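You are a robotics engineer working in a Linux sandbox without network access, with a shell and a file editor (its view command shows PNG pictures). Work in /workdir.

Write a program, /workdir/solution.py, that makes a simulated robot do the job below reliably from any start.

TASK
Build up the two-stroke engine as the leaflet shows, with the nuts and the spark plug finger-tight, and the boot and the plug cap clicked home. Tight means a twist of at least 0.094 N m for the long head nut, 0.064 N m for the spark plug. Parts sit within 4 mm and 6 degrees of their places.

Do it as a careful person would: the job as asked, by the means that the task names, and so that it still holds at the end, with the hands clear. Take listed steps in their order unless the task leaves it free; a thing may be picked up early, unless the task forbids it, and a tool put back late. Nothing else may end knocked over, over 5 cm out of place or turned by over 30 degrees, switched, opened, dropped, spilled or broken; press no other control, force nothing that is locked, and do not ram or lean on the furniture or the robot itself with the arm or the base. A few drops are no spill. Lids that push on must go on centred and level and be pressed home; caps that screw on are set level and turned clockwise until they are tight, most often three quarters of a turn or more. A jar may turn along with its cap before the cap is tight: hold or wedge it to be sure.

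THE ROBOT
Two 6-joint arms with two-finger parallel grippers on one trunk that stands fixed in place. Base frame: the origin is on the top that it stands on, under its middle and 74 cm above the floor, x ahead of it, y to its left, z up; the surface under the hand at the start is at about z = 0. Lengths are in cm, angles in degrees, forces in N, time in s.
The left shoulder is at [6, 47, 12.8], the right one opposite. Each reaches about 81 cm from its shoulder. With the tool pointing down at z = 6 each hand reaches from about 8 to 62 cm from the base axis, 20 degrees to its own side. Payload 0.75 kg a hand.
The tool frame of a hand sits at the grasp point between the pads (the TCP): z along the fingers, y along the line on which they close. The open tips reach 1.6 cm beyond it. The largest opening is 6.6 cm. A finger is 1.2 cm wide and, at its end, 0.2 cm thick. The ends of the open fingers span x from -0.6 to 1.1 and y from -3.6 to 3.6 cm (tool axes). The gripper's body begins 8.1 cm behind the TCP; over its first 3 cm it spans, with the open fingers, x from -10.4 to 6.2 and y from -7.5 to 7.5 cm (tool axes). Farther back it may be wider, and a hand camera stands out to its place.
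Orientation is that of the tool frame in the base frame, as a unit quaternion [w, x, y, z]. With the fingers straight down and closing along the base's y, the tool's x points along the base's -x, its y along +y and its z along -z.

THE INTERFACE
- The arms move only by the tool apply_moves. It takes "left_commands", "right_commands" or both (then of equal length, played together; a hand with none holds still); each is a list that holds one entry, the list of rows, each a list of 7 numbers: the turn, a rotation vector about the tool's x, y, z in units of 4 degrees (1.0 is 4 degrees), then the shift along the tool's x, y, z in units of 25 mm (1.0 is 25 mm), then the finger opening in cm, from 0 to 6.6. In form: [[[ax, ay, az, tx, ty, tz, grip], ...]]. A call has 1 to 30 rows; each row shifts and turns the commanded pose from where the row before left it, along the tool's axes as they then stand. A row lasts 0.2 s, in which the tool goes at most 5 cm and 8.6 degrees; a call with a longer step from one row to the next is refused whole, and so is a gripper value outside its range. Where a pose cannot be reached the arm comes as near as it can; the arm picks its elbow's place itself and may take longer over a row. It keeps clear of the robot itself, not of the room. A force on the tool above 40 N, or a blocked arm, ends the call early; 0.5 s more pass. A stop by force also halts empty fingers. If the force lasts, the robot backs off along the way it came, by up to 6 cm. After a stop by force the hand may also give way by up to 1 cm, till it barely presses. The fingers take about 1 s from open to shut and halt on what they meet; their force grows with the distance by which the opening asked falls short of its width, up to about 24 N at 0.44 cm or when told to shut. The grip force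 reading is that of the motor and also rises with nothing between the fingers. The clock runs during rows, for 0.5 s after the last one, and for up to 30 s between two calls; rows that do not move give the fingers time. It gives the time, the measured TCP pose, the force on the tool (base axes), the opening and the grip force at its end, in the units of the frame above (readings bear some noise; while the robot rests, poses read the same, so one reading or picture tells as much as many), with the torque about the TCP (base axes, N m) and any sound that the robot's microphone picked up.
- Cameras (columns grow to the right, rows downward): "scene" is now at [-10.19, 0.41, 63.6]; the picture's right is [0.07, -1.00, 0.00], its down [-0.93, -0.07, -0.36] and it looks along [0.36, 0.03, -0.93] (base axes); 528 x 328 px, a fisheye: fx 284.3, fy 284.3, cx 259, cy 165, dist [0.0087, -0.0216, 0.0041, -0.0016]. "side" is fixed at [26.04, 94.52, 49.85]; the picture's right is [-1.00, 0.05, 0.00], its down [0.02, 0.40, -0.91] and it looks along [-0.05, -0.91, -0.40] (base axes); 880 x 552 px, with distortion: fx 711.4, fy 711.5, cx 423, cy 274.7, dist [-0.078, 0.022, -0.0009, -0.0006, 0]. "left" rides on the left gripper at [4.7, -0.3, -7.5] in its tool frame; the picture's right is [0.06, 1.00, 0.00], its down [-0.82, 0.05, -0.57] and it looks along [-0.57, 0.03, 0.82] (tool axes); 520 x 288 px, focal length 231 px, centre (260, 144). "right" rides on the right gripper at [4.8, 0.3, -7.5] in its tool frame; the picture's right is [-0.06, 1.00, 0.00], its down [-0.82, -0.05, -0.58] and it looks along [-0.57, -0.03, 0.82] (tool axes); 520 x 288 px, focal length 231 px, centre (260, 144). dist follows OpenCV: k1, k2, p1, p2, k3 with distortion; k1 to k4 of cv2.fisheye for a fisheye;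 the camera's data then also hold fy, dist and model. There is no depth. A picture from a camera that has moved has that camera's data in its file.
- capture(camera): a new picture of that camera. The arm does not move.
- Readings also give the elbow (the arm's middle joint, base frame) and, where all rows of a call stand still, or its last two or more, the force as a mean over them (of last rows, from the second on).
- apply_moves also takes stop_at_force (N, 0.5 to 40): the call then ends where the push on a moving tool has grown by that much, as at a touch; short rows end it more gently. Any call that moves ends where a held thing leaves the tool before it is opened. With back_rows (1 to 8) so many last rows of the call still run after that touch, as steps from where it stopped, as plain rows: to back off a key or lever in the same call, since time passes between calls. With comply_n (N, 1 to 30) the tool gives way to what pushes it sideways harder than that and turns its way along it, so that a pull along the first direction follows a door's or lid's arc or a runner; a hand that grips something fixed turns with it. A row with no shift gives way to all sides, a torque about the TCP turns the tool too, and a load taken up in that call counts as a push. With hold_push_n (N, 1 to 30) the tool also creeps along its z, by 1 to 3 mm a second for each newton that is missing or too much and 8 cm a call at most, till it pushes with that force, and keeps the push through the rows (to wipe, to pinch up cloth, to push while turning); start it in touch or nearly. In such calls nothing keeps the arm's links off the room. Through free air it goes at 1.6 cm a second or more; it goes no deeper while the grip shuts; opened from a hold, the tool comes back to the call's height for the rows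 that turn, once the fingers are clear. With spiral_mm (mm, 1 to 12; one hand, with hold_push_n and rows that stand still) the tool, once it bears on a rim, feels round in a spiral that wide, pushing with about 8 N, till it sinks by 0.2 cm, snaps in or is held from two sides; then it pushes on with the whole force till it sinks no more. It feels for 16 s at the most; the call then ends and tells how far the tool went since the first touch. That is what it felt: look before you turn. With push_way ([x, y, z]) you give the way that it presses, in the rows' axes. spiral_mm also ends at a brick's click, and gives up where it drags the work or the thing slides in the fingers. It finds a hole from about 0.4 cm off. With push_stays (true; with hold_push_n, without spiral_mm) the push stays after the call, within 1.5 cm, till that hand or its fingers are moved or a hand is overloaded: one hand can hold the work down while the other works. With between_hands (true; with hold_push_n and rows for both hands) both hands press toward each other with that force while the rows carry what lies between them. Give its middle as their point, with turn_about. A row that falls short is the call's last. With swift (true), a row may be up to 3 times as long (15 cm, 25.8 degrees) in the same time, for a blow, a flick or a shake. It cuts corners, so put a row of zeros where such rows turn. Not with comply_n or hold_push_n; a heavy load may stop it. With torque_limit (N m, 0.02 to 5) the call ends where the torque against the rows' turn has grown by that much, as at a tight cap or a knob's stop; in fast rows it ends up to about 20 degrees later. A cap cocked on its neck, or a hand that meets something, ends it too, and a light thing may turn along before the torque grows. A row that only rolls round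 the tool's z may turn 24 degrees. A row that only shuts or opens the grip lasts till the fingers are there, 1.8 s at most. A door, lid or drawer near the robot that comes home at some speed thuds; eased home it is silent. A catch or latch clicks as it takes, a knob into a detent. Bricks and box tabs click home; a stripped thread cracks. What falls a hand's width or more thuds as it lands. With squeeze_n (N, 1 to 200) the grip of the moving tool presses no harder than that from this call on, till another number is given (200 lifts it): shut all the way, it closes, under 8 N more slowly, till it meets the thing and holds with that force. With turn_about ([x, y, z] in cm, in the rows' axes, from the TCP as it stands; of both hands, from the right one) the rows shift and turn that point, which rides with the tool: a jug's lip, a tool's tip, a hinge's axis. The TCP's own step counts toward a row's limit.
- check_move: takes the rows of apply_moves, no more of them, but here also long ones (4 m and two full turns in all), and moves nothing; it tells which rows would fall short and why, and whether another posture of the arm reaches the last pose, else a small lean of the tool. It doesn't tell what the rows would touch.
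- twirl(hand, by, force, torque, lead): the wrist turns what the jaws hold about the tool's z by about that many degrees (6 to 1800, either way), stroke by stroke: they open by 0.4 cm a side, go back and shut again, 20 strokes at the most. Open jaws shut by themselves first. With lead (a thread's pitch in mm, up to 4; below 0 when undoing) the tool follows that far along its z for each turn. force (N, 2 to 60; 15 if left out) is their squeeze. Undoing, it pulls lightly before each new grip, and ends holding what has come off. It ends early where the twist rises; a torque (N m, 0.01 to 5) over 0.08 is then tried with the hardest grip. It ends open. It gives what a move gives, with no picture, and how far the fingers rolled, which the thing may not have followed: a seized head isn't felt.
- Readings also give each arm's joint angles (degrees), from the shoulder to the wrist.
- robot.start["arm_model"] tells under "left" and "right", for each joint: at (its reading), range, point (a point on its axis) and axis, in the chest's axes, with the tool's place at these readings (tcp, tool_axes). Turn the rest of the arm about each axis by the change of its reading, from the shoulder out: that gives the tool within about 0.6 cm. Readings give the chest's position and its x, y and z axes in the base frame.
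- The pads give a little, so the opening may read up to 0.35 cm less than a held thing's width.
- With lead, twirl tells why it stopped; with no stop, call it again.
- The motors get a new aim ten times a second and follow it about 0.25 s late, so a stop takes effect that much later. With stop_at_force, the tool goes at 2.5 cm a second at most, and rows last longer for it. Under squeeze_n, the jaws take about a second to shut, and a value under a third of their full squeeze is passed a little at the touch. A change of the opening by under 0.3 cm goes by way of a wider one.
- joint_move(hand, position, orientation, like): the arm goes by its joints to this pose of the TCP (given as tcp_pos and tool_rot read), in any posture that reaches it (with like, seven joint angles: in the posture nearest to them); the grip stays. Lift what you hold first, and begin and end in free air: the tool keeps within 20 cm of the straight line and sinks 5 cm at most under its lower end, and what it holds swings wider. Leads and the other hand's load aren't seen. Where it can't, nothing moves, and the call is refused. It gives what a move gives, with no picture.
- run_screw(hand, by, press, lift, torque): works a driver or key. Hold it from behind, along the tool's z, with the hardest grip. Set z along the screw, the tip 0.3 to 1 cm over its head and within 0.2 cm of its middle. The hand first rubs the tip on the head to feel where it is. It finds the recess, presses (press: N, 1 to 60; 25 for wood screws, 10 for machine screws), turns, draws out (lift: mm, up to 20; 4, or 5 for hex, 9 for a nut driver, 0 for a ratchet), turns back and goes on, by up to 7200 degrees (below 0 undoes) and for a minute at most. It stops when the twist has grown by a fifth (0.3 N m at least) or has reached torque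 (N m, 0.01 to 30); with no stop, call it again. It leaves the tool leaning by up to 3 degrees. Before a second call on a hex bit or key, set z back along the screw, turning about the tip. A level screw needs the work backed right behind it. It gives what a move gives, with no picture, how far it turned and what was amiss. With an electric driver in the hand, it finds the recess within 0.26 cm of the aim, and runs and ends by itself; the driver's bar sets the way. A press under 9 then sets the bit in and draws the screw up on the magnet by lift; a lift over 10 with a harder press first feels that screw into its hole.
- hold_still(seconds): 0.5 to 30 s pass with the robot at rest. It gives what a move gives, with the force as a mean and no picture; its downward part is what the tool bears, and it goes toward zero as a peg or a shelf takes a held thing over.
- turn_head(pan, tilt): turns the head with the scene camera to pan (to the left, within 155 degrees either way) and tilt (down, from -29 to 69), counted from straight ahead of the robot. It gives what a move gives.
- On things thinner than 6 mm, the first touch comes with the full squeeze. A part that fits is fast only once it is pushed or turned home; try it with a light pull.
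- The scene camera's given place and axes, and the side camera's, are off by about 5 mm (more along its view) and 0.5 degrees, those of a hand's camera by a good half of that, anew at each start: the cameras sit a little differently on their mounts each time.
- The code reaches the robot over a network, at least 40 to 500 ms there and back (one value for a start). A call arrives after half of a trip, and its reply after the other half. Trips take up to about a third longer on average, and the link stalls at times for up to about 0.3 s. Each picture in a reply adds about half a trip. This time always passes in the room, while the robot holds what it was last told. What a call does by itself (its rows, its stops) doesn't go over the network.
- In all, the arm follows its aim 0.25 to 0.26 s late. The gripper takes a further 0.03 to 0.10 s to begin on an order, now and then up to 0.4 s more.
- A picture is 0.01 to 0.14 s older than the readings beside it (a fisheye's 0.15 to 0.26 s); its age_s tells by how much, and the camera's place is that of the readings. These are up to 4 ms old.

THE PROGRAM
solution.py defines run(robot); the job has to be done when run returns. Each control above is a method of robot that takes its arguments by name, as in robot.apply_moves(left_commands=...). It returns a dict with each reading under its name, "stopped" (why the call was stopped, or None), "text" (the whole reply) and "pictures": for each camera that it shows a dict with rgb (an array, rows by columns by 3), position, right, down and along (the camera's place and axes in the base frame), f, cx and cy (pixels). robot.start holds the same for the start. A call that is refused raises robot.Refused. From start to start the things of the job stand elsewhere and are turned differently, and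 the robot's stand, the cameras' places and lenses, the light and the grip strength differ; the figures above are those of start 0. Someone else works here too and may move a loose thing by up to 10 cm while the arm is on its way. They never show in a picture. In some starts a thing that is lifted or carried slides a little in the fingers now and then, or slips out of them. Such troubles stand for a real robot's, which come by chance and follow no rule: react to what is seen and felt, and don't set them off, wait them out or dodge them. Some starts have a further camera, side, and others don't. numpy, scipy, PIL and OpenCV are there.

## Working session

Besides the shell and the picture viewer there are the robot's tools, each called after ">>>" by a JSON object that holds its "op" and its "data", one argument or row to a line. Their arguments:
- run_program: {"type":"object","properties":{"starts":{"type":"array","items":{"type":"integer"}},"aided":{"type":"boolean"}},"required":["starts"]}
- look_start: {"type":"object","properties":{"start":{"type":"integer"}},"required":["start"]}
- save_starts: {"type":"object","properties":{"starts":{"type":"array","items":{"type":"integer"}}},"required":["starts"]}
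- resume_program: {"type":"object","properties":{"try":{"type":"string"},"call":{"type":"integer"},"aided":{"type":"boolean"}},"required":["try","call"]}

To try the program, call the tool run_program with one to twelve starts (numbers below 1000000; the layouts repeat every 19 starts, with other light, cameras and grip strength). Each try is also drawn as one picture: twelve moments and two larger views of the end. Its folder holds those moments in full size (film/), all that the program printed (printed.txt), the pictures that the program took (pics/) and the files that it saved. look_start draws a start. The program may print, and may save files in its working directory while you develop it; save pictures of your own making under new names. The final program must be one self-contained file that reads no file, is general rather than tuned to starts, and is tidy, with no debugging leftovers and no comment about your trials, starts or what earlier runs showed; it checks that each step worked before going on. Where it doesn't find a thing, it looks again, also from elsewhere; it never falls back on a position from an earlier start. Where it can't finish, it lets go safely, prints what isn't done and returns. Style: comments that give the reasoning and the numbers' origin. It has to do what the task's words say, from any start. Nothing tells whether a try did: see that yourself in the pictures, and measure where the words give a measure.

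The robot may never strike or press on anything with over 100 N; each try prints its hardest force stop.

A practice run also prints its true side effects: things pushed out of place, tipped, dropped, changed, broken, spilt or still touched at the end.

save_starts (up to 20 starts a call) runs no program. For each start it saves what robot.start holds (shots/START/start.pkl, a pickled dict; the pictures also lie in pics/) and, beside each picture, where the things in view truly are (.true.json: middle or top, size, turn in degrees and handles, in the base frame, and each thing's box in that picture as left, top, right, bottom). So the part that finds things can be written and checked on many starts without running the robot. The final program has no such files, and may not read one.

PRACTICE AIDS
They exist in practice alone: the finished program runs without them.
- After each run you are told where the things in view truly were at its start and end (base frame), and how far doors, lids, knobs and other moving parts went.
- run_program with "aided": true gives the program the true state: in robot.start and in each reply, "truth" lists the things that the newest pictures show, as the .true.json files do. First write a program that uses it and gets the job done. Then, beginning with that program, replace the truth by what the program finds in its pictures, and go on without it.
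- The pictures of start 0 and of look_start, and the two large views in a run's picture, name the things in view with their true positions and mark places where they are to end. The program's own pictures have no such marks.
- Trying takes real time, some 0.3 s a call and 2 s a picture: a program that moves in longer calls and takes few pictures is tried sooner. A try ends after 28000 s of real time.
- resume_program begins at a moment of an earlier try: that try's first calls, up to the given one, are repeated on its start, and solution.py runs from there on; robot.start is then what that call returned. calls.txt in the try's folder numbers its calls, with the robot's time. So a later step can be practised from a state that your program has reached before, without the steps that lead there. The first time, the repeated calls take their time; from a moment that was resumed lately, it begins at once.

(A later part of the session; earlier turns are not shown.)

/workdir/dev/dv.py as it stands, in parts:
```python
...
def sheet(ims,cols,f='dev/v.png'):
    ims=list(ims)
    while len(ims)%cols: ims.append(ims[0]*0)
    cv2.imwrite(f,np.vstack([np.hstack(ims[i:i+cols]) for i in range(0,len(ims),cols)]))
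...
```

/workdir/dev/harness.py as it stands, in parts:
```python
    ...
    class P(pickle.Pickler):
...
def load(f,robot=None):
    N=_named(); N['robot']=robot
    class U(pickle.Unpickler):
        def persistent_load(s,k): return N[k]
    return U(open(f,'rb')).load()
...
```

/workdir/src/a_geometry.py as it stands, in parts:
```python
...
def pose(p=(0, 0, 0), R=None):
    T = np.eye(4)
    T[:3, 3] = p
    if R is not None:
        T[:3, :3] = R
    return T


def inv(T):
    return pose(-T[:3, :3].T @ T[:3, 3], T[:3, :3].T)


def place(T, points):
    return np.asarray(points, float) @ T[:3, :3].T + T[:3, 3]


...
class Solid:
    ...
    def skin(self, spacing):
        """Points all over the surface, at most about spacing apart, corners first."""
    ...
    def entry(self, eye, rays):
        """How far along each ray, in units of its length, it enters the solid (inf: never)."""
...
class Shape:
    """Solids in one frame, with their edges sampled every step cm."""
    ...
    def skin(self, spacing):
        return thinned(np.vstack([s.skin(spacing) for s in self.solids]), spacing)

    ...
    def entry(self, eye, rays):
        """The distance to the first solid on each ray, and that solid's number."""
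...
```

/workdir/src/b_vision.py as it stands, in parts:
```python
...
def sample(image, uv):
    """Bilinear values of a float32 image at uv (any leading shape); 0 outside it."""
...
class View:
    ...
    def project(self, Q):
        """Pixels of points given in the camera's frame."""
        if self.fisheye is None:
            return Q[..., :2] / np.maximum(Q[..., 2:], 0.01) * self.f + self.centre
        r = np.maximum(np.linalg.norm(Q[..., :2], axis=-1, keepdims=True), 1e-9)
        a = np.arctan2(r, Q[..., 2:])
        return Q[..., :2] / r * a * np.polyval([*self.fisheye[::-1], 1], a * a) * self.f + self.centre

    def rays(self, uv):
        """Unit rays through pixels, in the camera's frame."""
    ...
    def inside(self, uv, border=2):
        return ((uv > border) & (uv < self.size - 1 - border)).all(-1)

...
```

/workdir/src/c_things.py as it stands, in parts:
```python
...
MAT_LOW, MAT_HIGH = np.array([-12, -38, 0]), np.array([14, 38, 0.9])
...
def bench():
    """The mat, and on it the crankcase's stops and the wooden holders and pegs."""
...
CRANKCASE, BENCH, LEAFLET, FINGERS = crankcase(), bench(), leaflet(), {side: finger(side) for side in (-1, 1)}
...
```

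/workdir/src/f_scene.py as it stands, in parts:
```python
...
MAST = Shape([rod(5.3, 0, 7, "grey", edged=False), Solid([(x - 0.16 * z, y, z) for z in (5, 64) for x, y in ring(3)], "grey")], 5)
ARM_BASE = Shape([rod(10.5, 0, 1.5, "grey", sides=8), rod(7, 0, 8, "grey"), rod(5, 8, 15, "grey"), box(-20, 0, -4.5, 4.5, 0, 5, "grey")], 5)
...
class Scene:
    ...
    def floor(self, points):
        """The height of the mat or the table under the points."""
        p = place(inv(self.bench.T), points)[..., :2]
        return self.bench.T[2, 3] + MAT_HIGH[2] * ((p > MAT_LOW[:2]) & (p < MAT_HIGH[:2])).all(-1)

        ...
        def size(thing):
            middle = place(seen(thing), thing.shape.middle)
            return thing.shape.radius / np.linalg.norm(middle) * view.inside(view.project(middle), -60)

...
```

```bash
cd /workdir; cat dev/mock.py dev/harness.py dev/m.py dev/dv.py dev/mk.sh dev/show.py
```

```text
# offline stand-in for the robot: sticky joints, rule-based contacts, ray-cast pictures
TRUE={'green base gasket':'green gasket','copper head gasket':'copper gasket','finned cylinder barrel':'barrel','cylinder head':'head','thick head washer':'washer','reed valve block':'reed block','long head nut':'nut','spark plug':'spark plug','red plug cap':'plug cap','rubber inlet boot':'boot'}
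LEAF=list(zip([20.16,20.75,20.25,19.45,20.32,18.5,19.6,20.15,19.71,20.87,20.88,19.99,19.39,20.32,20.62,20.6,20.2,19.55,21.18],[-3.62,-1.67,-6.31,-4.3,0.01,7.27,-0.85,-2.06,-4.44,-2.21,-0.5,-8.46,2.89,-0.02,-2.01,3.53,-0.02,-1.57,-2.39]))
COL={'grey':(135,135,132),'blue':(60,75,110),'mat':(62,100,88),'wood':(175,135,80),'green':(50,110,70),'copper':(170,95,55),'brass':(175,140,50),'red':(170,35,30),'black':(35,35,35),'white':(215,212,205),'steel':(150,150,150)}
class MockRefused(Exception): pass
class Obj:
    def __init__(s,name,shape,T): s.name,s.shape,s.T,s.hand,s.seat,s.turned,s.click=name,shape,T,None,None,0,False
def true_poses(n):
    import json,glob
    T={}
    for f in glob.glob(f'/workdir/shots/{n}/pics/*.true.json'):
        for t in json.load(open(f))['things']: T[t['name'],tuple(t['centre'])]=t
    T=list(T.values()); g=[t for t in T if t['name'].startswith('green')][0]['centre']; E=pose((g[0]+6,g[1]-30,0)); out=[]
    for i in range(4): out.append(('washer',E@pose((-7.5,-17.5-5*i,1.8))))
    for t in T:
        if t['name'] in TRUE and 'washer' not in t['name']:
            k=TRUE[t['name']]; sh=SHAPES[k]; best=None; c=np.array(t['centre'])
            for az in ([0] if t['tilt']<2 else range(0,360,90 if t['tilt']>40 else 10)):
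                R=turn((t['yaw']+90)*Z)@turn(t['tilt']*(turn(az*Z)@X))
                P=pose(c,R)@pose(-sh.middle); p=place(P,sh.skin(.4)); b=place(inv(E),p); on=((b[:,:2]>MAT_LOW[:2])&(b[:,:2]<MAT_HIGH[:2])).all(1)
                low=(p[:,2]-.9*on).min() if 'gasket' not in k else 0
                if best is None or abs(low)<abs(best[0]): best=(low,P)
            out.append((k,pose(-best[0]*Z)@best[1]))
    while sum(k=='nut' for k,_ in out)<4: out.append(('nut',E@pose((8.5,-3,.9))))
    return E,out
class Mock:
    Refused=MockRefused
    def __init__(s,n,seed=0,render=True):
        s.n=n; s.rng=rng=np.random.default_rng(seed*100+n); s.render=render; s.clock=0; s.calls=0; s.pics=0; s.events=[]; s.hooks=[]
        st=pickle.load(open(f'/workdir/shots/{n}/start.pkl','rb')); s.st=st; s.E,parts=true_poses(n)
        s.fixed=[Obj('bench',BENCH,s.E),Obj('crankcase',CRANKCASE,s.E),Obj('leaflet',LEAFLET,s.E@pose((*LEAF[n],0))),Obj('mast',MAST,np.eye(4))]+[Obj('base',ARM_BASE,pose((6,y,0))) for y in(47,-47)]
        s.parts=[Obj(k,SHAPES[k],T) for k,T in parts]; s.A={}; s.head=st['head pan, tilt']; s.camerr=np.r_[rng.normal(size=3)*.4,rng.normal(size=3)*.4]
        for side in('left','right'):
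            q=np.delete(st[side+'_joint angles'],2)*((-1,1,1,-1,1,-1) if side=='left' else 1); sh=np.array([6,47 if side=='left' else -47,12.8])
            nominal=inv(read_pose(st,side))@View(st['pictures'][side]).T
            s.A[side]=dict(q=q,sh=sh,aim=pose(forward(sh,q)[0][:3,3]+.8*Z,DOWN),err=rng.normal(size=6)*1.3,nominal=nominal,mount=nudged(nominal,np.r_[rng.normal(size=3)*.2,rng.normal(size=3)*.25]),w=6.6,held=None,fr=DRAG[10:]*rng.uniform(.8,1.2,6),g=DRAG[:4]*rng.uniform(.8,1.2,4),tq=np.zeros(3),F=np.zeros(3),gf=0)
        s.start=s.reply(); s.start['pictures']={k:s.picture(k) for k in('scene','left','right')}
    def tool(s,side,q=None): a=s.A[side]; return forward(a['sh'],(a['q'] if q is None else q)+a['err'])[0]
    def reply(s,stopped=None,text=''):
        r=dict(stopped=stopped,text=text,clock=round(s.clock,1),pictures={}); r['head pan, tilt']=s.head; s.calls+=1
        for side,a in s.A.items():
            T=forward(a['sh'],a['q'])[0]; x,y,z,w=Rotation.from_matrix(T[:3,:3]).as_quat()
            r.update({side+'_tcp_pos':T[:3,3].round(2).tolist(),side+'_tool_rot':np.round([w,x,y,z],3).tolist(),side+'_wrist_force':(a['F']+s.rng.normal(size=3)*3).tolist(),side+'_ft_torque':(a['tq']+s.rng.normal(size=3)*.02).tolist(),side+'_grip_width':round(a['w'],2),side+'_grasp_force':a['gf'],side+'_joint angles':np.insert(a['q']*((-1,1,1,-1,1,-1) if side=='left' else 1),2,0).round(1).tolist()})
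        for h in s.hooks: h(s)
        return r
    def note(s,t):
        if not s.events or s.events[-1][1]!=t: s.events.append((s.calls,t)); print(f'      MOCK[{s.calls}]',t,flush=True)
    def seats(s,o):
        done={p.name:p for p in s.parts if p.seat is not None}; E=s.E; k=o.name
        if k=='reed block': return [(E@pose(np.array(INLET)-2.47*Z),2.5,.17)]
        if k=='boot': return [(done['reed block'].T@pose(3.85*Z),.95,.17)] if 'reed block' in done else []
        if k=='washer': return [(E@pose((*p,20.95)),1.1,.11) for p in STUDS]
        if k=='nut': return [(E@pose((*p,21.25)),.8,.13) for p in STUDS]
        if k=='spark plug': return [(done['head'].T@pose(1.7*Z),1.1,.14)] if 'head' in done else []
        if k=='plug cap': return [(done['spark plug'].T@pose(2.7*Z),3.9,.15)] if 'spark plug' in done else []
        z={'green gasket':11.2,'barrel':11.37,'copper gasket':17.97,'head':18.14}[k]; return [(E@pose(z*Z),STUD_TOP-z,.15)]
    def floor(s,o,T):
        p=place(T,o.shape.skin(.5)); b=place(inv(s.E),p); on=((b[:,:2]>MAT_LOW[:2])&(b[:,:2]<MAT_HIGH[:2])).all(1); return (p[:,2]-.9*on).min()
    def contact(s,o,T,push):
        """the pose that the held part is stopped at"""
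        for seat,entry,play in s.seats(o):
            d=T[:3,3]-seat[:3,3]; lat=np.linalg.norm(d[:2])
            if o.seat is not None and np.linalg.norm(o.seat[:3,3]-seat[:3,3])<.5 or lat<1 and -1<d[2]<entry and T[2,2]>.9:
                if d[2]>=entry and not o.turned>90 and not o.click: o.seat=None; return T
                if o.seat is None and lat>play: return pose((entry-d[2])*Z)@T
                o.seat=seat; low=0
                if o.name in THREAD: low=max(0,THREAD[o.name][0]-o.turned/360*THREAD[o.name][1])
                if o.name in('boot','plug cap') and not o.click:
                    low=.25
                    if d[2]<-.05: o.click=True; low=0; s.sound='snap'
                z=low if o.click or o.turned>90 else max(d[2],low)
                return pose(seat[:3,3]+z*Z+np.r_[d[:2]*min(1,.05/max(lat,1e-6)),0],T[:3,:3])
        return pose(max(0,-s.floor(o,T))*Z)@T
    def pinched(s,side):
        F=inv(s.tool(side)); best=None
        for o in s.parts:
            if np.linalg.norm(place(F@o.T,o.shape.middle)-PINCH)<o.shape.radius+1:
                p=place(F@o.T,o.shape.skin(.12)); p=p[(p[:,2]<1.6)&(p[:,2]>-.5)&(p[:,0]>-.11-.36*(1.6-p[:,2]))&(p[:,0]<.87+.197*(1.6-p[:,2]))&(abs(p[:,1])<s.A[side]['w']/2+.15)]
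                if len(p)>3:
                    e=.1*(1.6-p[:,2]); hi,lo=(p[:,1]-e).max(),(p[:,1]+e).min()
                    if hi-lo>.15 and(best is None or hi-lo>best[1]): best=(o,hi-lo,(hi+lo)/2)
        return best
    def drop(s,o):
        if o.seat is not None:
            if o.name not in THREAD and(o.click or o.name not in('boot','plug cap')): o.T=pose(o.seat[:3,3],swing(o.T[:3,2],Z)@o.T[:3,:3])
            else: o.T=pose(np.r_[o.seat[:2,3],o.T[2,3]],swing(o.T[:3,2],Z)@o.T[:3,:3])
            return
        h=s.floor(o,o.T); N=ConvexHull(o.shape.points).equations[:,:3]@o.T[:3,:3].T; n=N[np.argmin(N[:,2])]; c=place(o.T,o.shape.middle)
        o.T=pose(c,swing(n,-Z))@pose(-c)@o.T; o.T=pose(-s.floor(o,o.T)*Z)@o.T
        s.note(f'{o.name} let go {h:.2f} over the floor, rocks {angle(n,-Z):.0f} deg')
    def jaws(s,side,g):
        a=s.A[side]; o=a['held']
        if o is not None and g>a['w']: a['held']=o.hand=None; a['gf']=0; s.drop(o) if not any(b['held'] is o for b in s.A.values()) else None
        elif o is not None: return
        p=s.pinched(side) if g<a['w'] else None
        if p and p[1]>g:
            o=p[0]; F=s.tool(side)
            if o.seat is None: o.T=pose(-F[:3,1]*p[2])@o.T
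            if abs(p[2])>.35: s.note(f'{o.name} shoved {p[2]:.2f} by the jaws')
            a.update(held=o,rel=inv(F)@o.T,w=p[1]-.04,gf=26); o.hand=side
        else: a['w']=g; a['gf']=0
    def servo(s,side):
        a=s.A[side]; qa=inverse(a['sh'],a['aim']); q=a['q']
        if np.abs(forward(a['sh'],qa)[0]-a['aim']).max()>.05 or (qa<(-175,-104,2,-175,-105,-175)).any() or (qa>(175,70,178,175,126,175)).any(): return False
        if np.abs(qa-q).max()>45: s.note('JOINT JUMP %s'%(qa-q).round())
        fake=Par(); fake.shoulder=a['sh']; fake.drag_terms=lambda q,w:Arm.drag_terms(fake,q,w); fake.jacobian=lambda q,p:Arm.jacobian(fake,q,p); fake.drag=np.r_[a['g'],np.zeros(12)]; fake.load=None
        o=a['held']; e=qa-Arm.lead(fake,q,push=np.r_[0,0,WEIGHTS.get(o.name,.1) if o and o.seat is None else 0,0,0,0])-q
        q=q+(np.abs(e)>a['fr']*1.05)*(e-np.sign(e)*a['fr']+s.rng.normal(size=6)*.05); a['F']=np.zeros(3); a['tq']=np.zeros(3)
        if o is not None:
            T=s.tool(side,q)@a['rel']; T2=s.contact(o,T,0)
            if o.name in THREAD and o.seat is not None and T2[2,3]-o.seat[2,3]<THREAD[o.name][0]+.08:
                dz=-rotvec(T2[:3,:3]@o.T[:3,:3].T)[2]; full=THREAD[o.name][0]/THREAD[o.name][1]*360; over=max(0,o.turned+dz-full); o.turned=min(o.turned+dz,full)
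                if over:
                    T2=pose(T2[:3,3],turn(min(over,1.2)*Z)@T2[:3,:3]); a['tq']=-Z*-min(over,1.2)*.3; s.tight=True
                    a['rel']=a['rel']@pose(R=turn(max(0,over-1.2)*Z)); T=s.tool(side,q)@a['rel']; T2=pose(T2[:3,3],o.T[:3,:3])
            d=offset(T2,T)
            if np.abs(d).max()>1e-3:
                a['F']=d[:3]*10
                if np.linalg.norm(d[:3])>1.6: s.note(f'{o.name} PRESSED {d[:3].round(1)}')
                q=inverse(a['sh'],T2@inv(a['rel']))-a['err']
            o.T=T2
        a['q']=q; return True
    def touch(s,side):
        a=s.A[side]; T=s.tool(side); f=FINGER_POINTS+(0,a['w']/2,0,0); L=np.vstack([BODY_POINTS,f,f*(1,-1,1,1)])[:,:3]; P=place(T,L); o=a['held']; groups=[('hand',P)]
        if o is not None and o.seat is None and not any(np.linalg.norm((o.T-x[0])[:2,3])<1 for x in s.seats(o)): groups.append((o.name,place(o.T,o.shape.skin(.6))))
        for who,P in groups:
            if P[:,2].min()<-.1: s.note(f'TOUCH {side} {who} table')
            for b in s.fixed+s.parts:
                if b is o: continue
                Q=place(inv(b.T),P); Q=Q[((Q>b.shape.low)&(Q<b.shape.high)).all(1)]
                if len(Q) and any(((Q@x.planes[:,:3].T+x.planes[:,3]).max(1)<-.12).any() for x in b.shape.solids): s.note(f'TOUCH {side} {who} {b.name}')
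    def apply_moves(s,left_commands=None,right_commands=None,swift=False,torque_limit=None,stop_at_force=None,squeeze_n=None,**o):
        assert not o,o
        cm={k:v[0] for k,v in(('left',left_commands),('right',right_commands)) if v}; s.sound=None; s.tight=False; k=3 if swift else 1; stopped=None; text=''
        for rows in cm.values():
            json.dumps(rows,allow_nan=False)
            if not 1<=len(rows)<=30: raise MockRefused('rows')
            for r in rows:
                if np.linalg.norm(r[3:6])*2.5>5*k or np.linalg.norm(r[:3])*4>(24 if not swift and not np.any(np.delete(r[:6],2)) else 8.6*k) or not 0<=r[6]<=6.6: raise MockRefused(f'row too long {r}')
        for i in range(len(rows)):
            for side,rows in cm.items():
                a=s.A[side]; r=np.array(rows[i]); old=a['aim']; a['aim']=old@pose(r[3:6]*2.5,turn(r[:3]*4)); w=a['w']; s.jaws(side,r[6])
                s.clock+=.2+(abs(a['w']-w)/6.6 if not r[:6].any() else 0)
                if not s.servo(side): a['aim']=forward(a['sh'],a['q'])[0]; text='short by'; s.note('OUT OF REACH')
                s.touch(side)
                if torque_limit and s.tight: stopped='torque'; a['aim']=forward(a['sh'],a['q'])[0]
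            if text or stopped: break
        s.clock+=.8
        return s.reply(stopped,text+(f'\nheard: {s.sound}' if s.sound else ''))
    def joint_move(s,hand,position,orientation,like=None):
        w,x,y,z=orientation; s.A[hand]['aim']=pose(position,Rotation.from_quat([x,y,z,w]).as_matrix()); s.servo(hand); s.clock+=1.5; return s.reply()
    def hold_still(s,seconds): s.clock+=seconds; return s.reply()
    def turn_head(s,pan,tilt): s.head=[pan,tilt]; s.clock+=1.5; r=s.reply(); return r
    def capture(s,camera): s.clock+=.4; s.pics+=1; s.calls+=1; return dict(pictures={camera:s.picture(camera)},text='')
    def picture(s,cam):
        p=dict(s.st['pictures'][cam])
        if cam=='scene':
            R=turn(s.head[0]*Z)@turn(s.head[1]*Y); T=pose(np.array([-12.3,0,60.3])+R@(-2.3,0,3)+(0,0,0),R@np.array([[0,0,1],[-1,0,0],[0,-1,0]])); T[:3,3]=s.st['pictures']['scene']['position']; true=nudged(T,s.camerr); items=[]
        else:
            a=s.A[cam]; T=forward(a['sh'],a['q'])[0]@a['nominal']; true=s.tool(cam)@a['mount']
        p.update(position=T[:3,3],right=T[:3,0],down=T[:3,1],along=T[:3,2])
        if not s.render: return p
        v=View(p); h,w=p['rgb'].shape[:2]; uv=np.stack(np.meshgrid(np.arange(w),np.arange(h)),-1).reshape(-1,2); rays=v.rays(uv+s.rng.uniform(-.3,.3,uv.shape))@true[:3,:3].T; eye=true[:3,3]
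        depth=np.where(rays[:,2]<-.01,-eye[2]/np.minimum(rays[:,2],-.01),1e3); P=eye+rays*depth[:,None]; table=(abs(P[:,1])<58)&(P[:,0]>-20)&(P[:,0]<74)
        col=np.where(table[:,None],np.array((165,128,78))*(1+.06*np.sin(P[:,:1]*7+np.sin(P[:,1:2]*.4)*2)),(110,112,100)); shade=np.ones(len(uv))
        items=[(o.shape,o.T,o.name) for o in s.fixed+s.parts if not(cam=='scene' and o.name=='mast')]+[(FINGERS[k],s.tool(side)@pose((0,k*a['w']/2,0)),'finger') for side,a in s.A.items() for k in(-1,1)]
        for sh,T,name in items:
            B=inv(T); e=place(B,eye); c=place(T,sh.middle)-eye; dist=np.linalg.norm(c); k=np.nonzero(rays@c>np.sqrt(max(dist**2-sh.radius**2,0))-1e3*(dist<sh.radius))[0]
            if not len(k): continue
            r=rays[k]@B[:3,:3].T; d,which=sh.entry(e,r); hit=d<depth[k]; k,d,which,r=k[hit],d[hit],which[hit],r[hit]; depth[k]=d
            for j in np.unique(which):
                so=sh.solids[j]; m=which==j; Q=e+r[m]*d[m,None]; D=Q@so.planes[:,:3].T+so.planes[:,3]; N=so.planes[D.argmax(1),:3]@T[:3,:3].T
                col[k[m]]=COL[{'finger':'black','boot':'black','leaflet':'white','mast':'black','base':'black'}.get(name,so.paint)]; shade[k[m]]=np.where(D.max(1)<-.01,.35,.72+.4*N@unit(np.array([.45,.3,.8])))
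        im=cv2.GaussianBlur((col*shade[:,None]).reshape(h,w,3).astype(np.float32),(0,0),.7)+s.rng.normal(size=(h,w,3))*2
        p['rgb']=im.clip(0,255).astype(np.uint8); return p
    def verdict(s):
        bad=[o.name for o in s.parts if o.seat is None or o.name in THREAD and o.turned<THREAD[o.name][0]/THREAD[o.name][1]*360-1 or o.name in('boot','plug cap') and not o.click]
        return f'layout {s.n}: '+('DONE' if not bad else 'NOT '+str(bad))+f' t={s.clock:.0f} calls={s.calls} pics={s.pics} events={[e for e in s.events if "let go" not in e[1]][:8]}'
THREAD={'nut':(.6,.1),'spark plug':(.8,.125)}

# ---------------- development harness ----------------
import pickle, time, io, os
np.set_printoptions(suppress=True,linewidth=200,precision=2)
def _named():
    N={'CRANKCASE':CRANKCASE,'BENCH':BENCH,'LEAFLET':LEAFLET,'F-1':FINGERS[-1],'F1':FINGERS[1],'MAST':MAST,'ARM_BASE':ARM_BASE}; N.update(SHAPES)
    N.update({'class '+k:v for k,v in globals().items() if isinstance(v,type) and v.__module__==Scene.__module__ and k not in('Spy',)})
    N.update({'kind '+k:v for k,v in globals().get('KINDS',{}).items()})
    return N
def save(obj,f):
    ids={id(v):k for k,v in _named().items()}
    class P(pickle.Pickler):
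        def persistent_id(s,o): return 'robot' if isinstance(o,Spy) else ids.get(id(o))
    with open(f,'wb') as h: P(h,2).dump(obj)
def load(f,robot=None):
    N=_named(); N['robot']=robot
    class U(pickle.Unpickler):
        def persistent_load(s,k): return N[k]
    return U(open(f,'rb')).load()
class Spy:
    def __init__(s,r): s.r=r; s.start=r.start; s.Refused=r.Refused; s.n=0; s.clock=0; s.truth=None; s.t0=time.time(); s.log=open('replies.txt','w'); globals()['LOG']=open('log.txt','w')
    def __getattr__(s,k):
        f=getattr(s.r,k)
        def g(**a):
            s.n+=1; r=f(**a); s.clock=r.get('clock',s.clock); s.truth=r.get('truth',s.truth); s.last=r
            if k!='capture':
                side=[h for h in('left','right') if h+'_commands' in a or a.get('hand')==h]
                lines=[l for l in r['text'].split('\n') if not l.startswith(('left_','right_','chest','head pan','clock','truth')) or any(l.startswith(h) for h in side)]
                s.log.write(f'{s.n} {k} t={s.clock} '+' | '.join(lines)[:900]+'\n'); s.log.flush()
                odd=[l for l in lines if l and not l.startswith(("left_","right_")) and "joints allow" not in l and "stops so far" not in l]
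                if odd: say('   ',' | '.join(odd)[:260])
            return r
        return g
SPY=[None]; NPIC=[0]
def say(*a):
    if SPY[0]: LOG.write(' '.join([f'[{SPY[0].n} {SPY[0].clock:.0f}s]',*map(str,a)]).replace('  ',' ').replace('  ',' ')+'\n'); LOG.flush()
    else: print(*a)
def _vstate(v): return {k:x for k,x in v.__dict__.items() if k in('rgb','f','centre','fisheye','T','on_bench','fingers','scores')}
def _vset(v,d):
    T=d['T']; p=dict(rgb=d['rgb'],f=d['f'][0],fy=d['f'][1],cx=d['centre'][0]+.5,cy=d['centre'][1]+.5,position=T[:3,3],right=T[:3,0],down=T[:3,1],along=T[:3,2])
    if d['fisheye'] is not None: p.update(model='fisheye',dist=d['fisheye'])
    v.__init__(p); v.__dict__.update(d)
View.__getstate__=_vstate; View.__setstate__=_vset
_study=Scene.study
def _study2(self,view,arm,*a,**k):
    if SPY[0] is None: return _study(self,view,arm,*a,**k)
    os.makedirs('dbg',exist_ok=True); n=SPY[0].n; lens=[x.lens for x in self.arms]
    for x in self.arms: x.lens=None
    save((self,arm,a,k,view),f'dbg/pre{n}.pkl')
    for x,l in zip(self.arms,lens): x.lens=l
    _study(self,view,arm,*a,**k)
    C=inv(view.T); save(dict(items=[(t.shape,C@t.T) for t in self.things]+view.fingers,scores={t.name:s for t,s in view.scores.items() if s},truth=SPY[0].truth),f'dbg/post{n}.pkl')
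Scene.study=_study2
def checkpoint(obj,label): save(obj,f'ck_{label}.pkl'); say('checkpoint',label)
def true_of(name,near=None):
    T=[t for t in SPY[0].truth or [] if name in t['name']]
    if near is not None: T=sorted(T,key=lambda t:np.linalg.norm(np.array(t['centre'])-near))[:1]
    return [(t['centre'],t['yaw'],t['tilt']) for t in T]
# m.py layouts [seed] : run solution.py on the mock
import os,json,sys,traceback
os.environ['OMP_NUM_THREADS']=os.environ['OPENBLAS_NUM_THREADS']='1'
exec(compile(open('/workdir/solution.py').read(),'/workdir/solution.py','exec')); exec(compile(open('/workdir/dev/mock.py').read(),'mock','exec')); cv2.setNumThreads(1)
class Par: pass
for n in map(int,sys.argv[1].split(',')):
    os.system(f'rm -rf /workdir/runs/m_{n}'); os.makedirs(f'/workdir/runs/m_{n}'); os.chdir(f'/workdir/runs/m_{n}'); t0=time.time(); M=Mock(n,int(sys.argv[2]) if len(sys.argv)>2 else 0)
    if len(sys.argv)>3: exec(sys.argv[3])
    try: run(M)
    except Exception: traceback.print_exc()
    print(M.verdict(),f'real={time.time()-t0:.0f}',flush=True)
import sys,pickle,time,json,glob
for f in sorted(glob.glob('src/[a-z]_*.py')): exec(compile(open(f).read(),f,'exec'))
np.set_printoptions(suppress=True,linewidth=200,precision=2)
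def q2R(q): return Rotation.from_quat([q[1],q[2],q[3],q[0]]).as_matrix()
def draw(view,items,sc=1.8,crop=None,gam=.75,tag=''):
    im=(255*(view.rgb[:,:,::-1]/255.)**gam).astype(np.uint8); x0=y0=0
    if crop: x0,y0,x1,y1=crop; im=im[y0:y1,x0:x1]
    im=cv2.resize(im,None,fx=sc,fy=sc,interpolation=cv2.INTER_CUBIC)
    for j,(sh,T) in enumerate(items):
        o=Outline(view,sh,T,items[:j]+items[j+1:],limit=5000)
        for u,v in ((o.seen(T)[1]-(x0,y0)+.5)*sc-.5)[o.weight>0]:
            u,v=int(round(u)),int(round(v))
            if 0<=u and 0<=v: im[v:v+1,u:u+2]=[(255,0,255),(0,255,255),(255,255,0),(0,0,255)][j%4]
    cv2.putText(im,tag,(5,16),0,.5,(0,255,255),1)
    return im
def sheet(ims,cols,f='dev/v.png'):
    ims=list(ims)
    while len(ims)%cols: ims.append(ims[0]*0)
    cv2.imwrite(f,np.vstack([np.hstack(ims[i:i+cols]) for i in range(0,len(ims),cols)]))
class Par(dict): pass
def truth_of(n):
    T={}
    for f in glob.glob(f'shots/{n}/pics/*.true.json'):
        for t in json.load(open(f))['things']: T[t['name'],tuple(t['centre'])]=t
    return list(T.values())
def engine_of(T):
    for k,d in(('crankcase',(0,0)),('green',(6,-30)),('copper',(-5.5,-30))):
        for t in T:
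            if t['name'].startswith(k): return pose((t['centre'][0]+d[0],t['centre'][1]+d[1],0))
#!/bin/bash
# mk.sh experiment.py : development build
cd /workdir; cat src/[a-z]_*.py dev/harness.py "$@" > solution.py; python -m py_compile solution.py && wc -l solution.py
# show.py run n1,n2,.. [scale cols x0 y0 x1 y1] ; prefix n with r for the raw picture
exec(open('dev/dv.py').read()); exec(open('dev/harness.py').read())
def view_of(d):
    if isinstance(d,View): return d
    T=d['T']; p=dict(rgb=d['rgb'],f=d['f'][0],fy=d['f'][1],cx=d['centre'][0]+.5,cy=d['centre'][1]+.5,position=T[:3,3],right=T[:3,0],down=T[:3,1],along=T[:3,2])
    if d['fisheye'] is not None: p.update(model='fisheye',dist=d['fisheye'])
    return View(p)
if __name__=='__main__' and len(sys.argv)>2:
    run=sys.argv[1]; sc=float(sys.argv[3]) if len(sys.argv)>3 else 1.3; cols=int(sys.argv[4]) if len(sys.argv)>4 else 3; crop=list(map(int,sys.argv[5:9])) or None
    have=sorted(int(f.split('post')[1][:-4]) for f in glob.glob(f'runs/{run}/dbg/post*')); idx=[]
    for t in sys.argv[2].split(','):
        raw=t[0]=='r'; t=t.lstrip('r'); a,b=(t.split('-')*2)[:2]; idx+=[(n,raw) for n in have if int(a)<=n<=int(b)]
    ims=[]
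    for n,raw in idx:
        v=view_of(load(f'runs/{run}/dbg/pre{n}.pkl')[4]); d=load(f'runs/{run}/dbg/post{n}.pkl')
        ims.append(draw(v,[] if raw else d['items'],sc,crop or (0,0,520,288),tag=str(n)))
        if not raw: print(n,{k:round(s,2) for k,s in d['scores'].items() })
    sheet(ims,cols)
```

```bash
cd /workdir; cat > dev/t.py <<'EOF'
exec(open('dev/dv.py').read()); exec(open('dev/harness.py').read())
n=int(sys.argv[1])
S,views=load(f'runs/014_start{n}/ck_survey.pkl')
ims=[]
for i,v in enumerate(views[:20]):
    im=cv2.resize(v.rgb[:,:,::-1],(480,266),interpolation=cv2.INTER_AREA).copy(); cv2.putText(im,str(i),(5,16),0,.6,(0,255,255),2); ims.append(im)
sheet(ims,4)
EOF
python dev/t.py 32
```

```text
(no output)
```

View /workdir/dev/v.png

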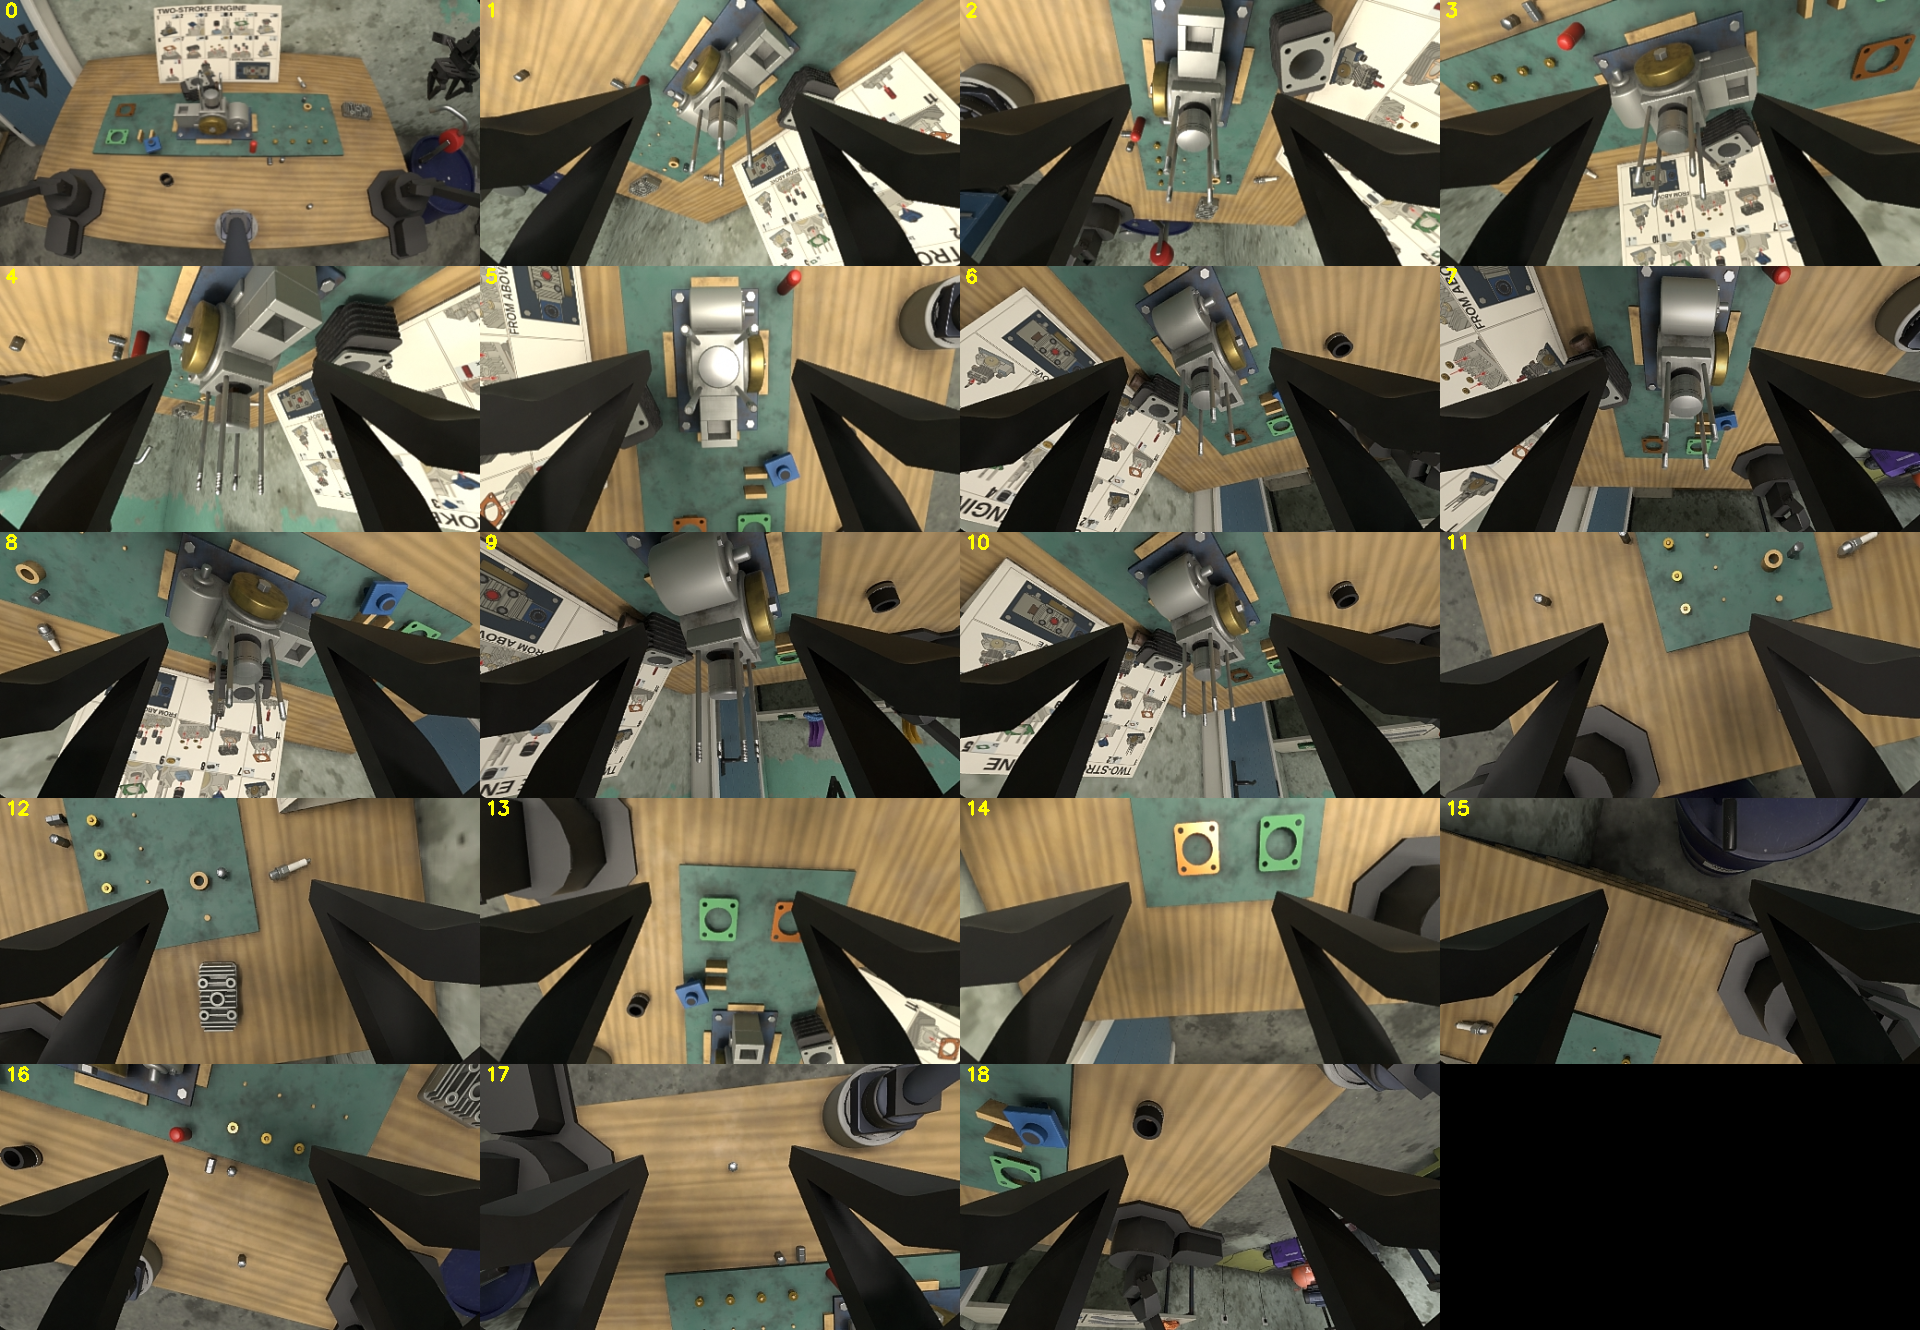

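```bash
cd /workdir; cat > dev/t.py <<'EOF'
exec(open('dev/dv.py').read()); exec(open('dev/harness.py').read())
ims=[]
for n in map(int,sys.argv[1:]):
    S,views=load(f'runs/014_start{n}/ck_survey.pkl')
    p=np.stack(np.meshgrid(np.arange(85,-30,-.2),np.arange(70,-70,-.2),[0.],indexing='ij'),-1)[:,:,0]; A=[]
    for v in views:
        C=S.bench.T@v.on_bench; P=p.reshape(-1,3).copy(); P[:,2]=S.floor(P); Q=place(inv(C),P); uv=v.project(Q); ok=(Q[:,2]>1)&v.inside(uv)
        for sh,T in v.fingers:
            B=inv(T); ok[ok]=sh.entry(B[:3,3],Q[ok]@B[:3,:3].T)[0]>1
        c=sample(v.rgb.astype(np.float32),uv); c[~ok]=np.nan; A.append(c)
    im=np.nan_to_num(np.nanmedian(A,0)).reshape(*p.shape[:2],3)[:,:,::-1].astype(np.uint8).copy()
    cv2.rectangle(im,(int((70-56)*5),int((85-62)*5)),(int((70+56)*5),int((85+4)*5)),(0,0,255),1); ims.append(im)
sheet(ims,2)
EOF
python dev/t.py 32 20 29 36 2>&1 | grep -v Warn | tail -3
```

```text
  im=np.nan_to_num(np.nanmedian(A,0)).reshape(*p.shape[:2],3)[:,:,::-1].astype(np.uint8).copy()
```

View /workdir/dev/v.png

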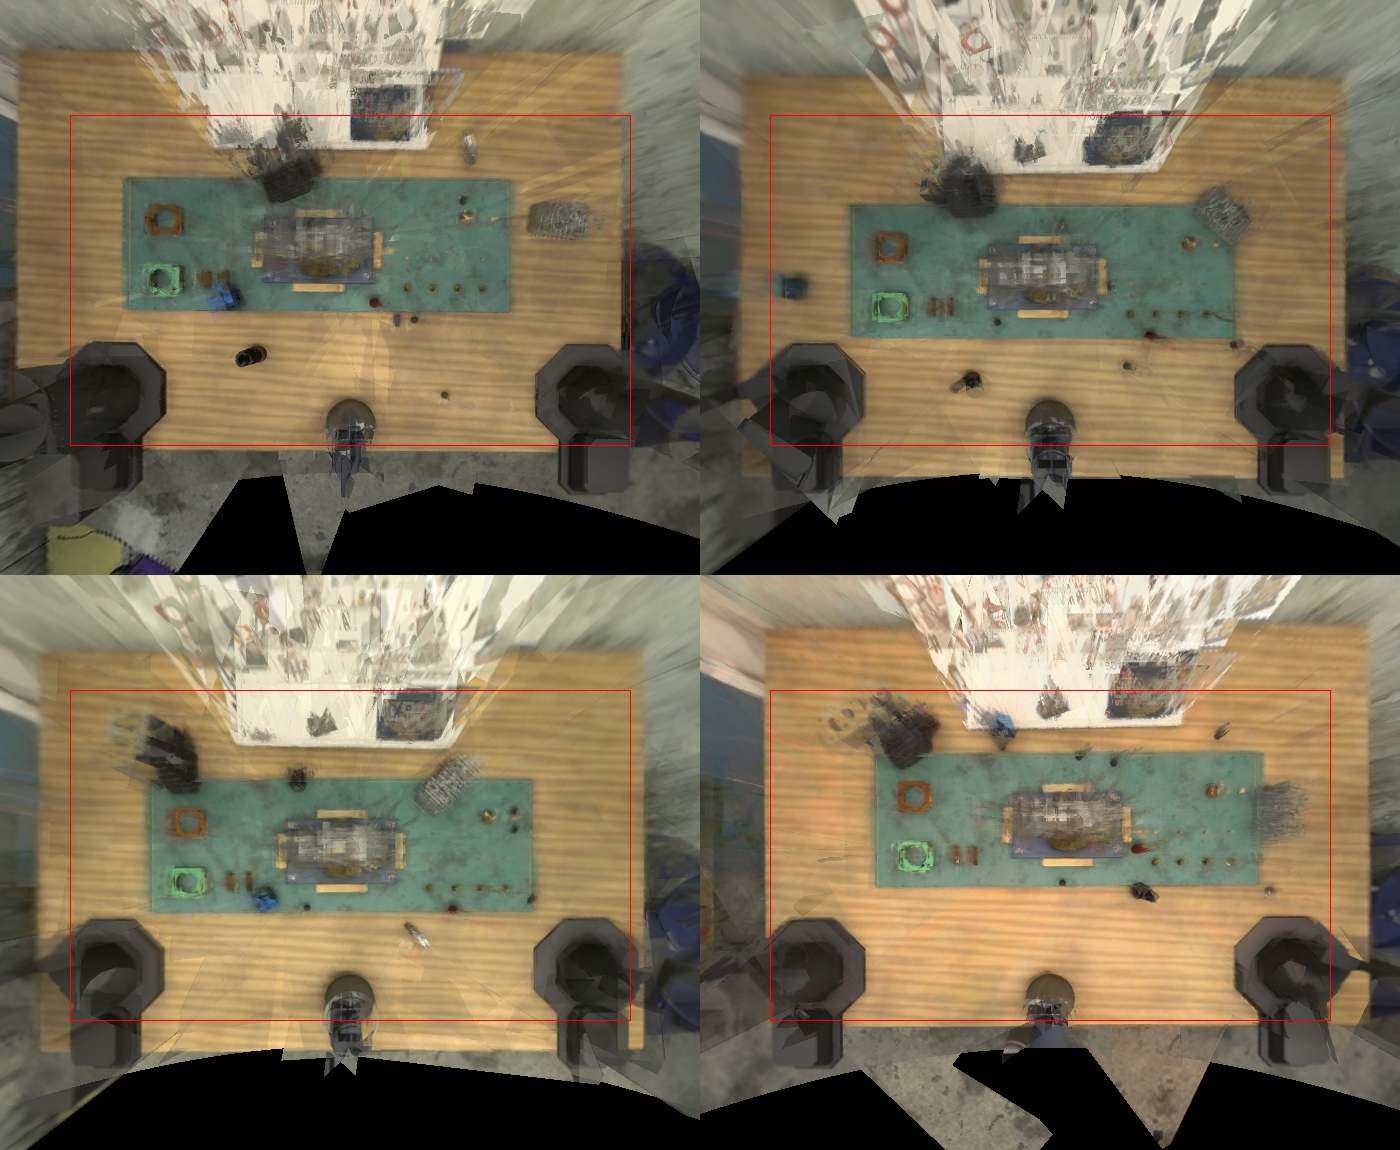

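```bash
cd /workdir; cat > dev/t.py <<'EOF'
exec(open('dev/dv.py').read()); exec(open('dev/harness.py').read())
TABLE=np.array([39,59])
def silhouette(view, shape, T, grow=0):
    mask = np.zeros(view.size[::-1], np.uint8)
    for solid in shape.solids:
        Q = place(T, solid.points)
        if view.fisheye is not None or Q[:, 2].min() < 1:
            Q = place(T, solid.skin(1.5)); Q = Q[Q[:, 2] > 1]
        if len(Q):
            cv2.fillConvexPoly(mask, cv2.convexHull(np.int32(8 * view.project(Q))), 1, shift=3)
    return cv2.dilate(mask, None, iterations=grow) if grow else mask
def oddness(S,view):
    C=view.on_bench; uv=np.stack(np.meshgrid(*map(np.arange,view.size)),-1); rays=view.rays(uv)@C[:3,:3].T
    def ground(z): return C[:2,3]+rays[...,:2]*(C[2,3]-z)/np.maximum(-rays[...,2:],1e-3)
    on_mat=np.any([((ground(z)>MAT_LOW[:2])&(ground(z)<MAT_HIGH[:2])).all(-1) for z in (0,MAT_HIGH[2])],0)
    on_table=(np.abs(ground(0))<TABLE).all(-1)&~on_mat
    B=inv(S.bench.T@C); fixed=[(t.shape,B@t.T) for t in S.things if t is not S.bench]+view.fingers+[(Shape(BENCH.solids[1:],5),inv(C))]+[(MAST,B)]+[(ARM_BASE,B@pose(a.shoulder*(1,1,0))) for a in S.arms]
    known=np.any([silhouette(view,sh,T,3) for sh,T in fixed],0)
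    rgb=cv2.GaussianBlur(view.rgb.astype(np.float32),(0,0),.8)+4; light=rgb.sum(2); hue=rgb/light[...,None]; odd=np.zeros(light.shape); valid=np.zeros(light.shape,bool)
    for area in (on_mat,on_table):
        area=cv2.erode(area.astype(np.uint8),None,iterations=2).astype(bool)&~known
        if area.sum()>600:
            usual=np.median(hue[area],0); away=np.linalg.norm(hue[area]-usual,axis=1)/np.linalg.norm(usual-1/3)
            odd[area]=np.maximum((away-.3)/.3,(.5-light[area]/np.median(light[area]))/.2).clip(0,1); valid|=area
    return odd,valid
if __name__=='__main__':
    n=int(sys.argv[1]); S,views=load(f'runs/014_start{n}/ck_survey.pkl'); ims=[]; t0=time.time()
    for i,v in enumerate(views):
        odd,valid=oddness(S,v); im=np.where(valid[...,None],255*odd[...,None],v.rgb[:,:,::-1]*.5+(60,0,0)).astype(np.uint8)
        im=cv2.resize(im,(480,266),interpolation=cv2.INTER_AREA).copy(); cv2.putText(im,str(i),(5,16),0,.6,(0,255,255),2); ims.append(im)
    print(time.time()-t0); sheet(ims,4)
EOF
python dev/t.py 32
```

```text
3.32834529876709
```

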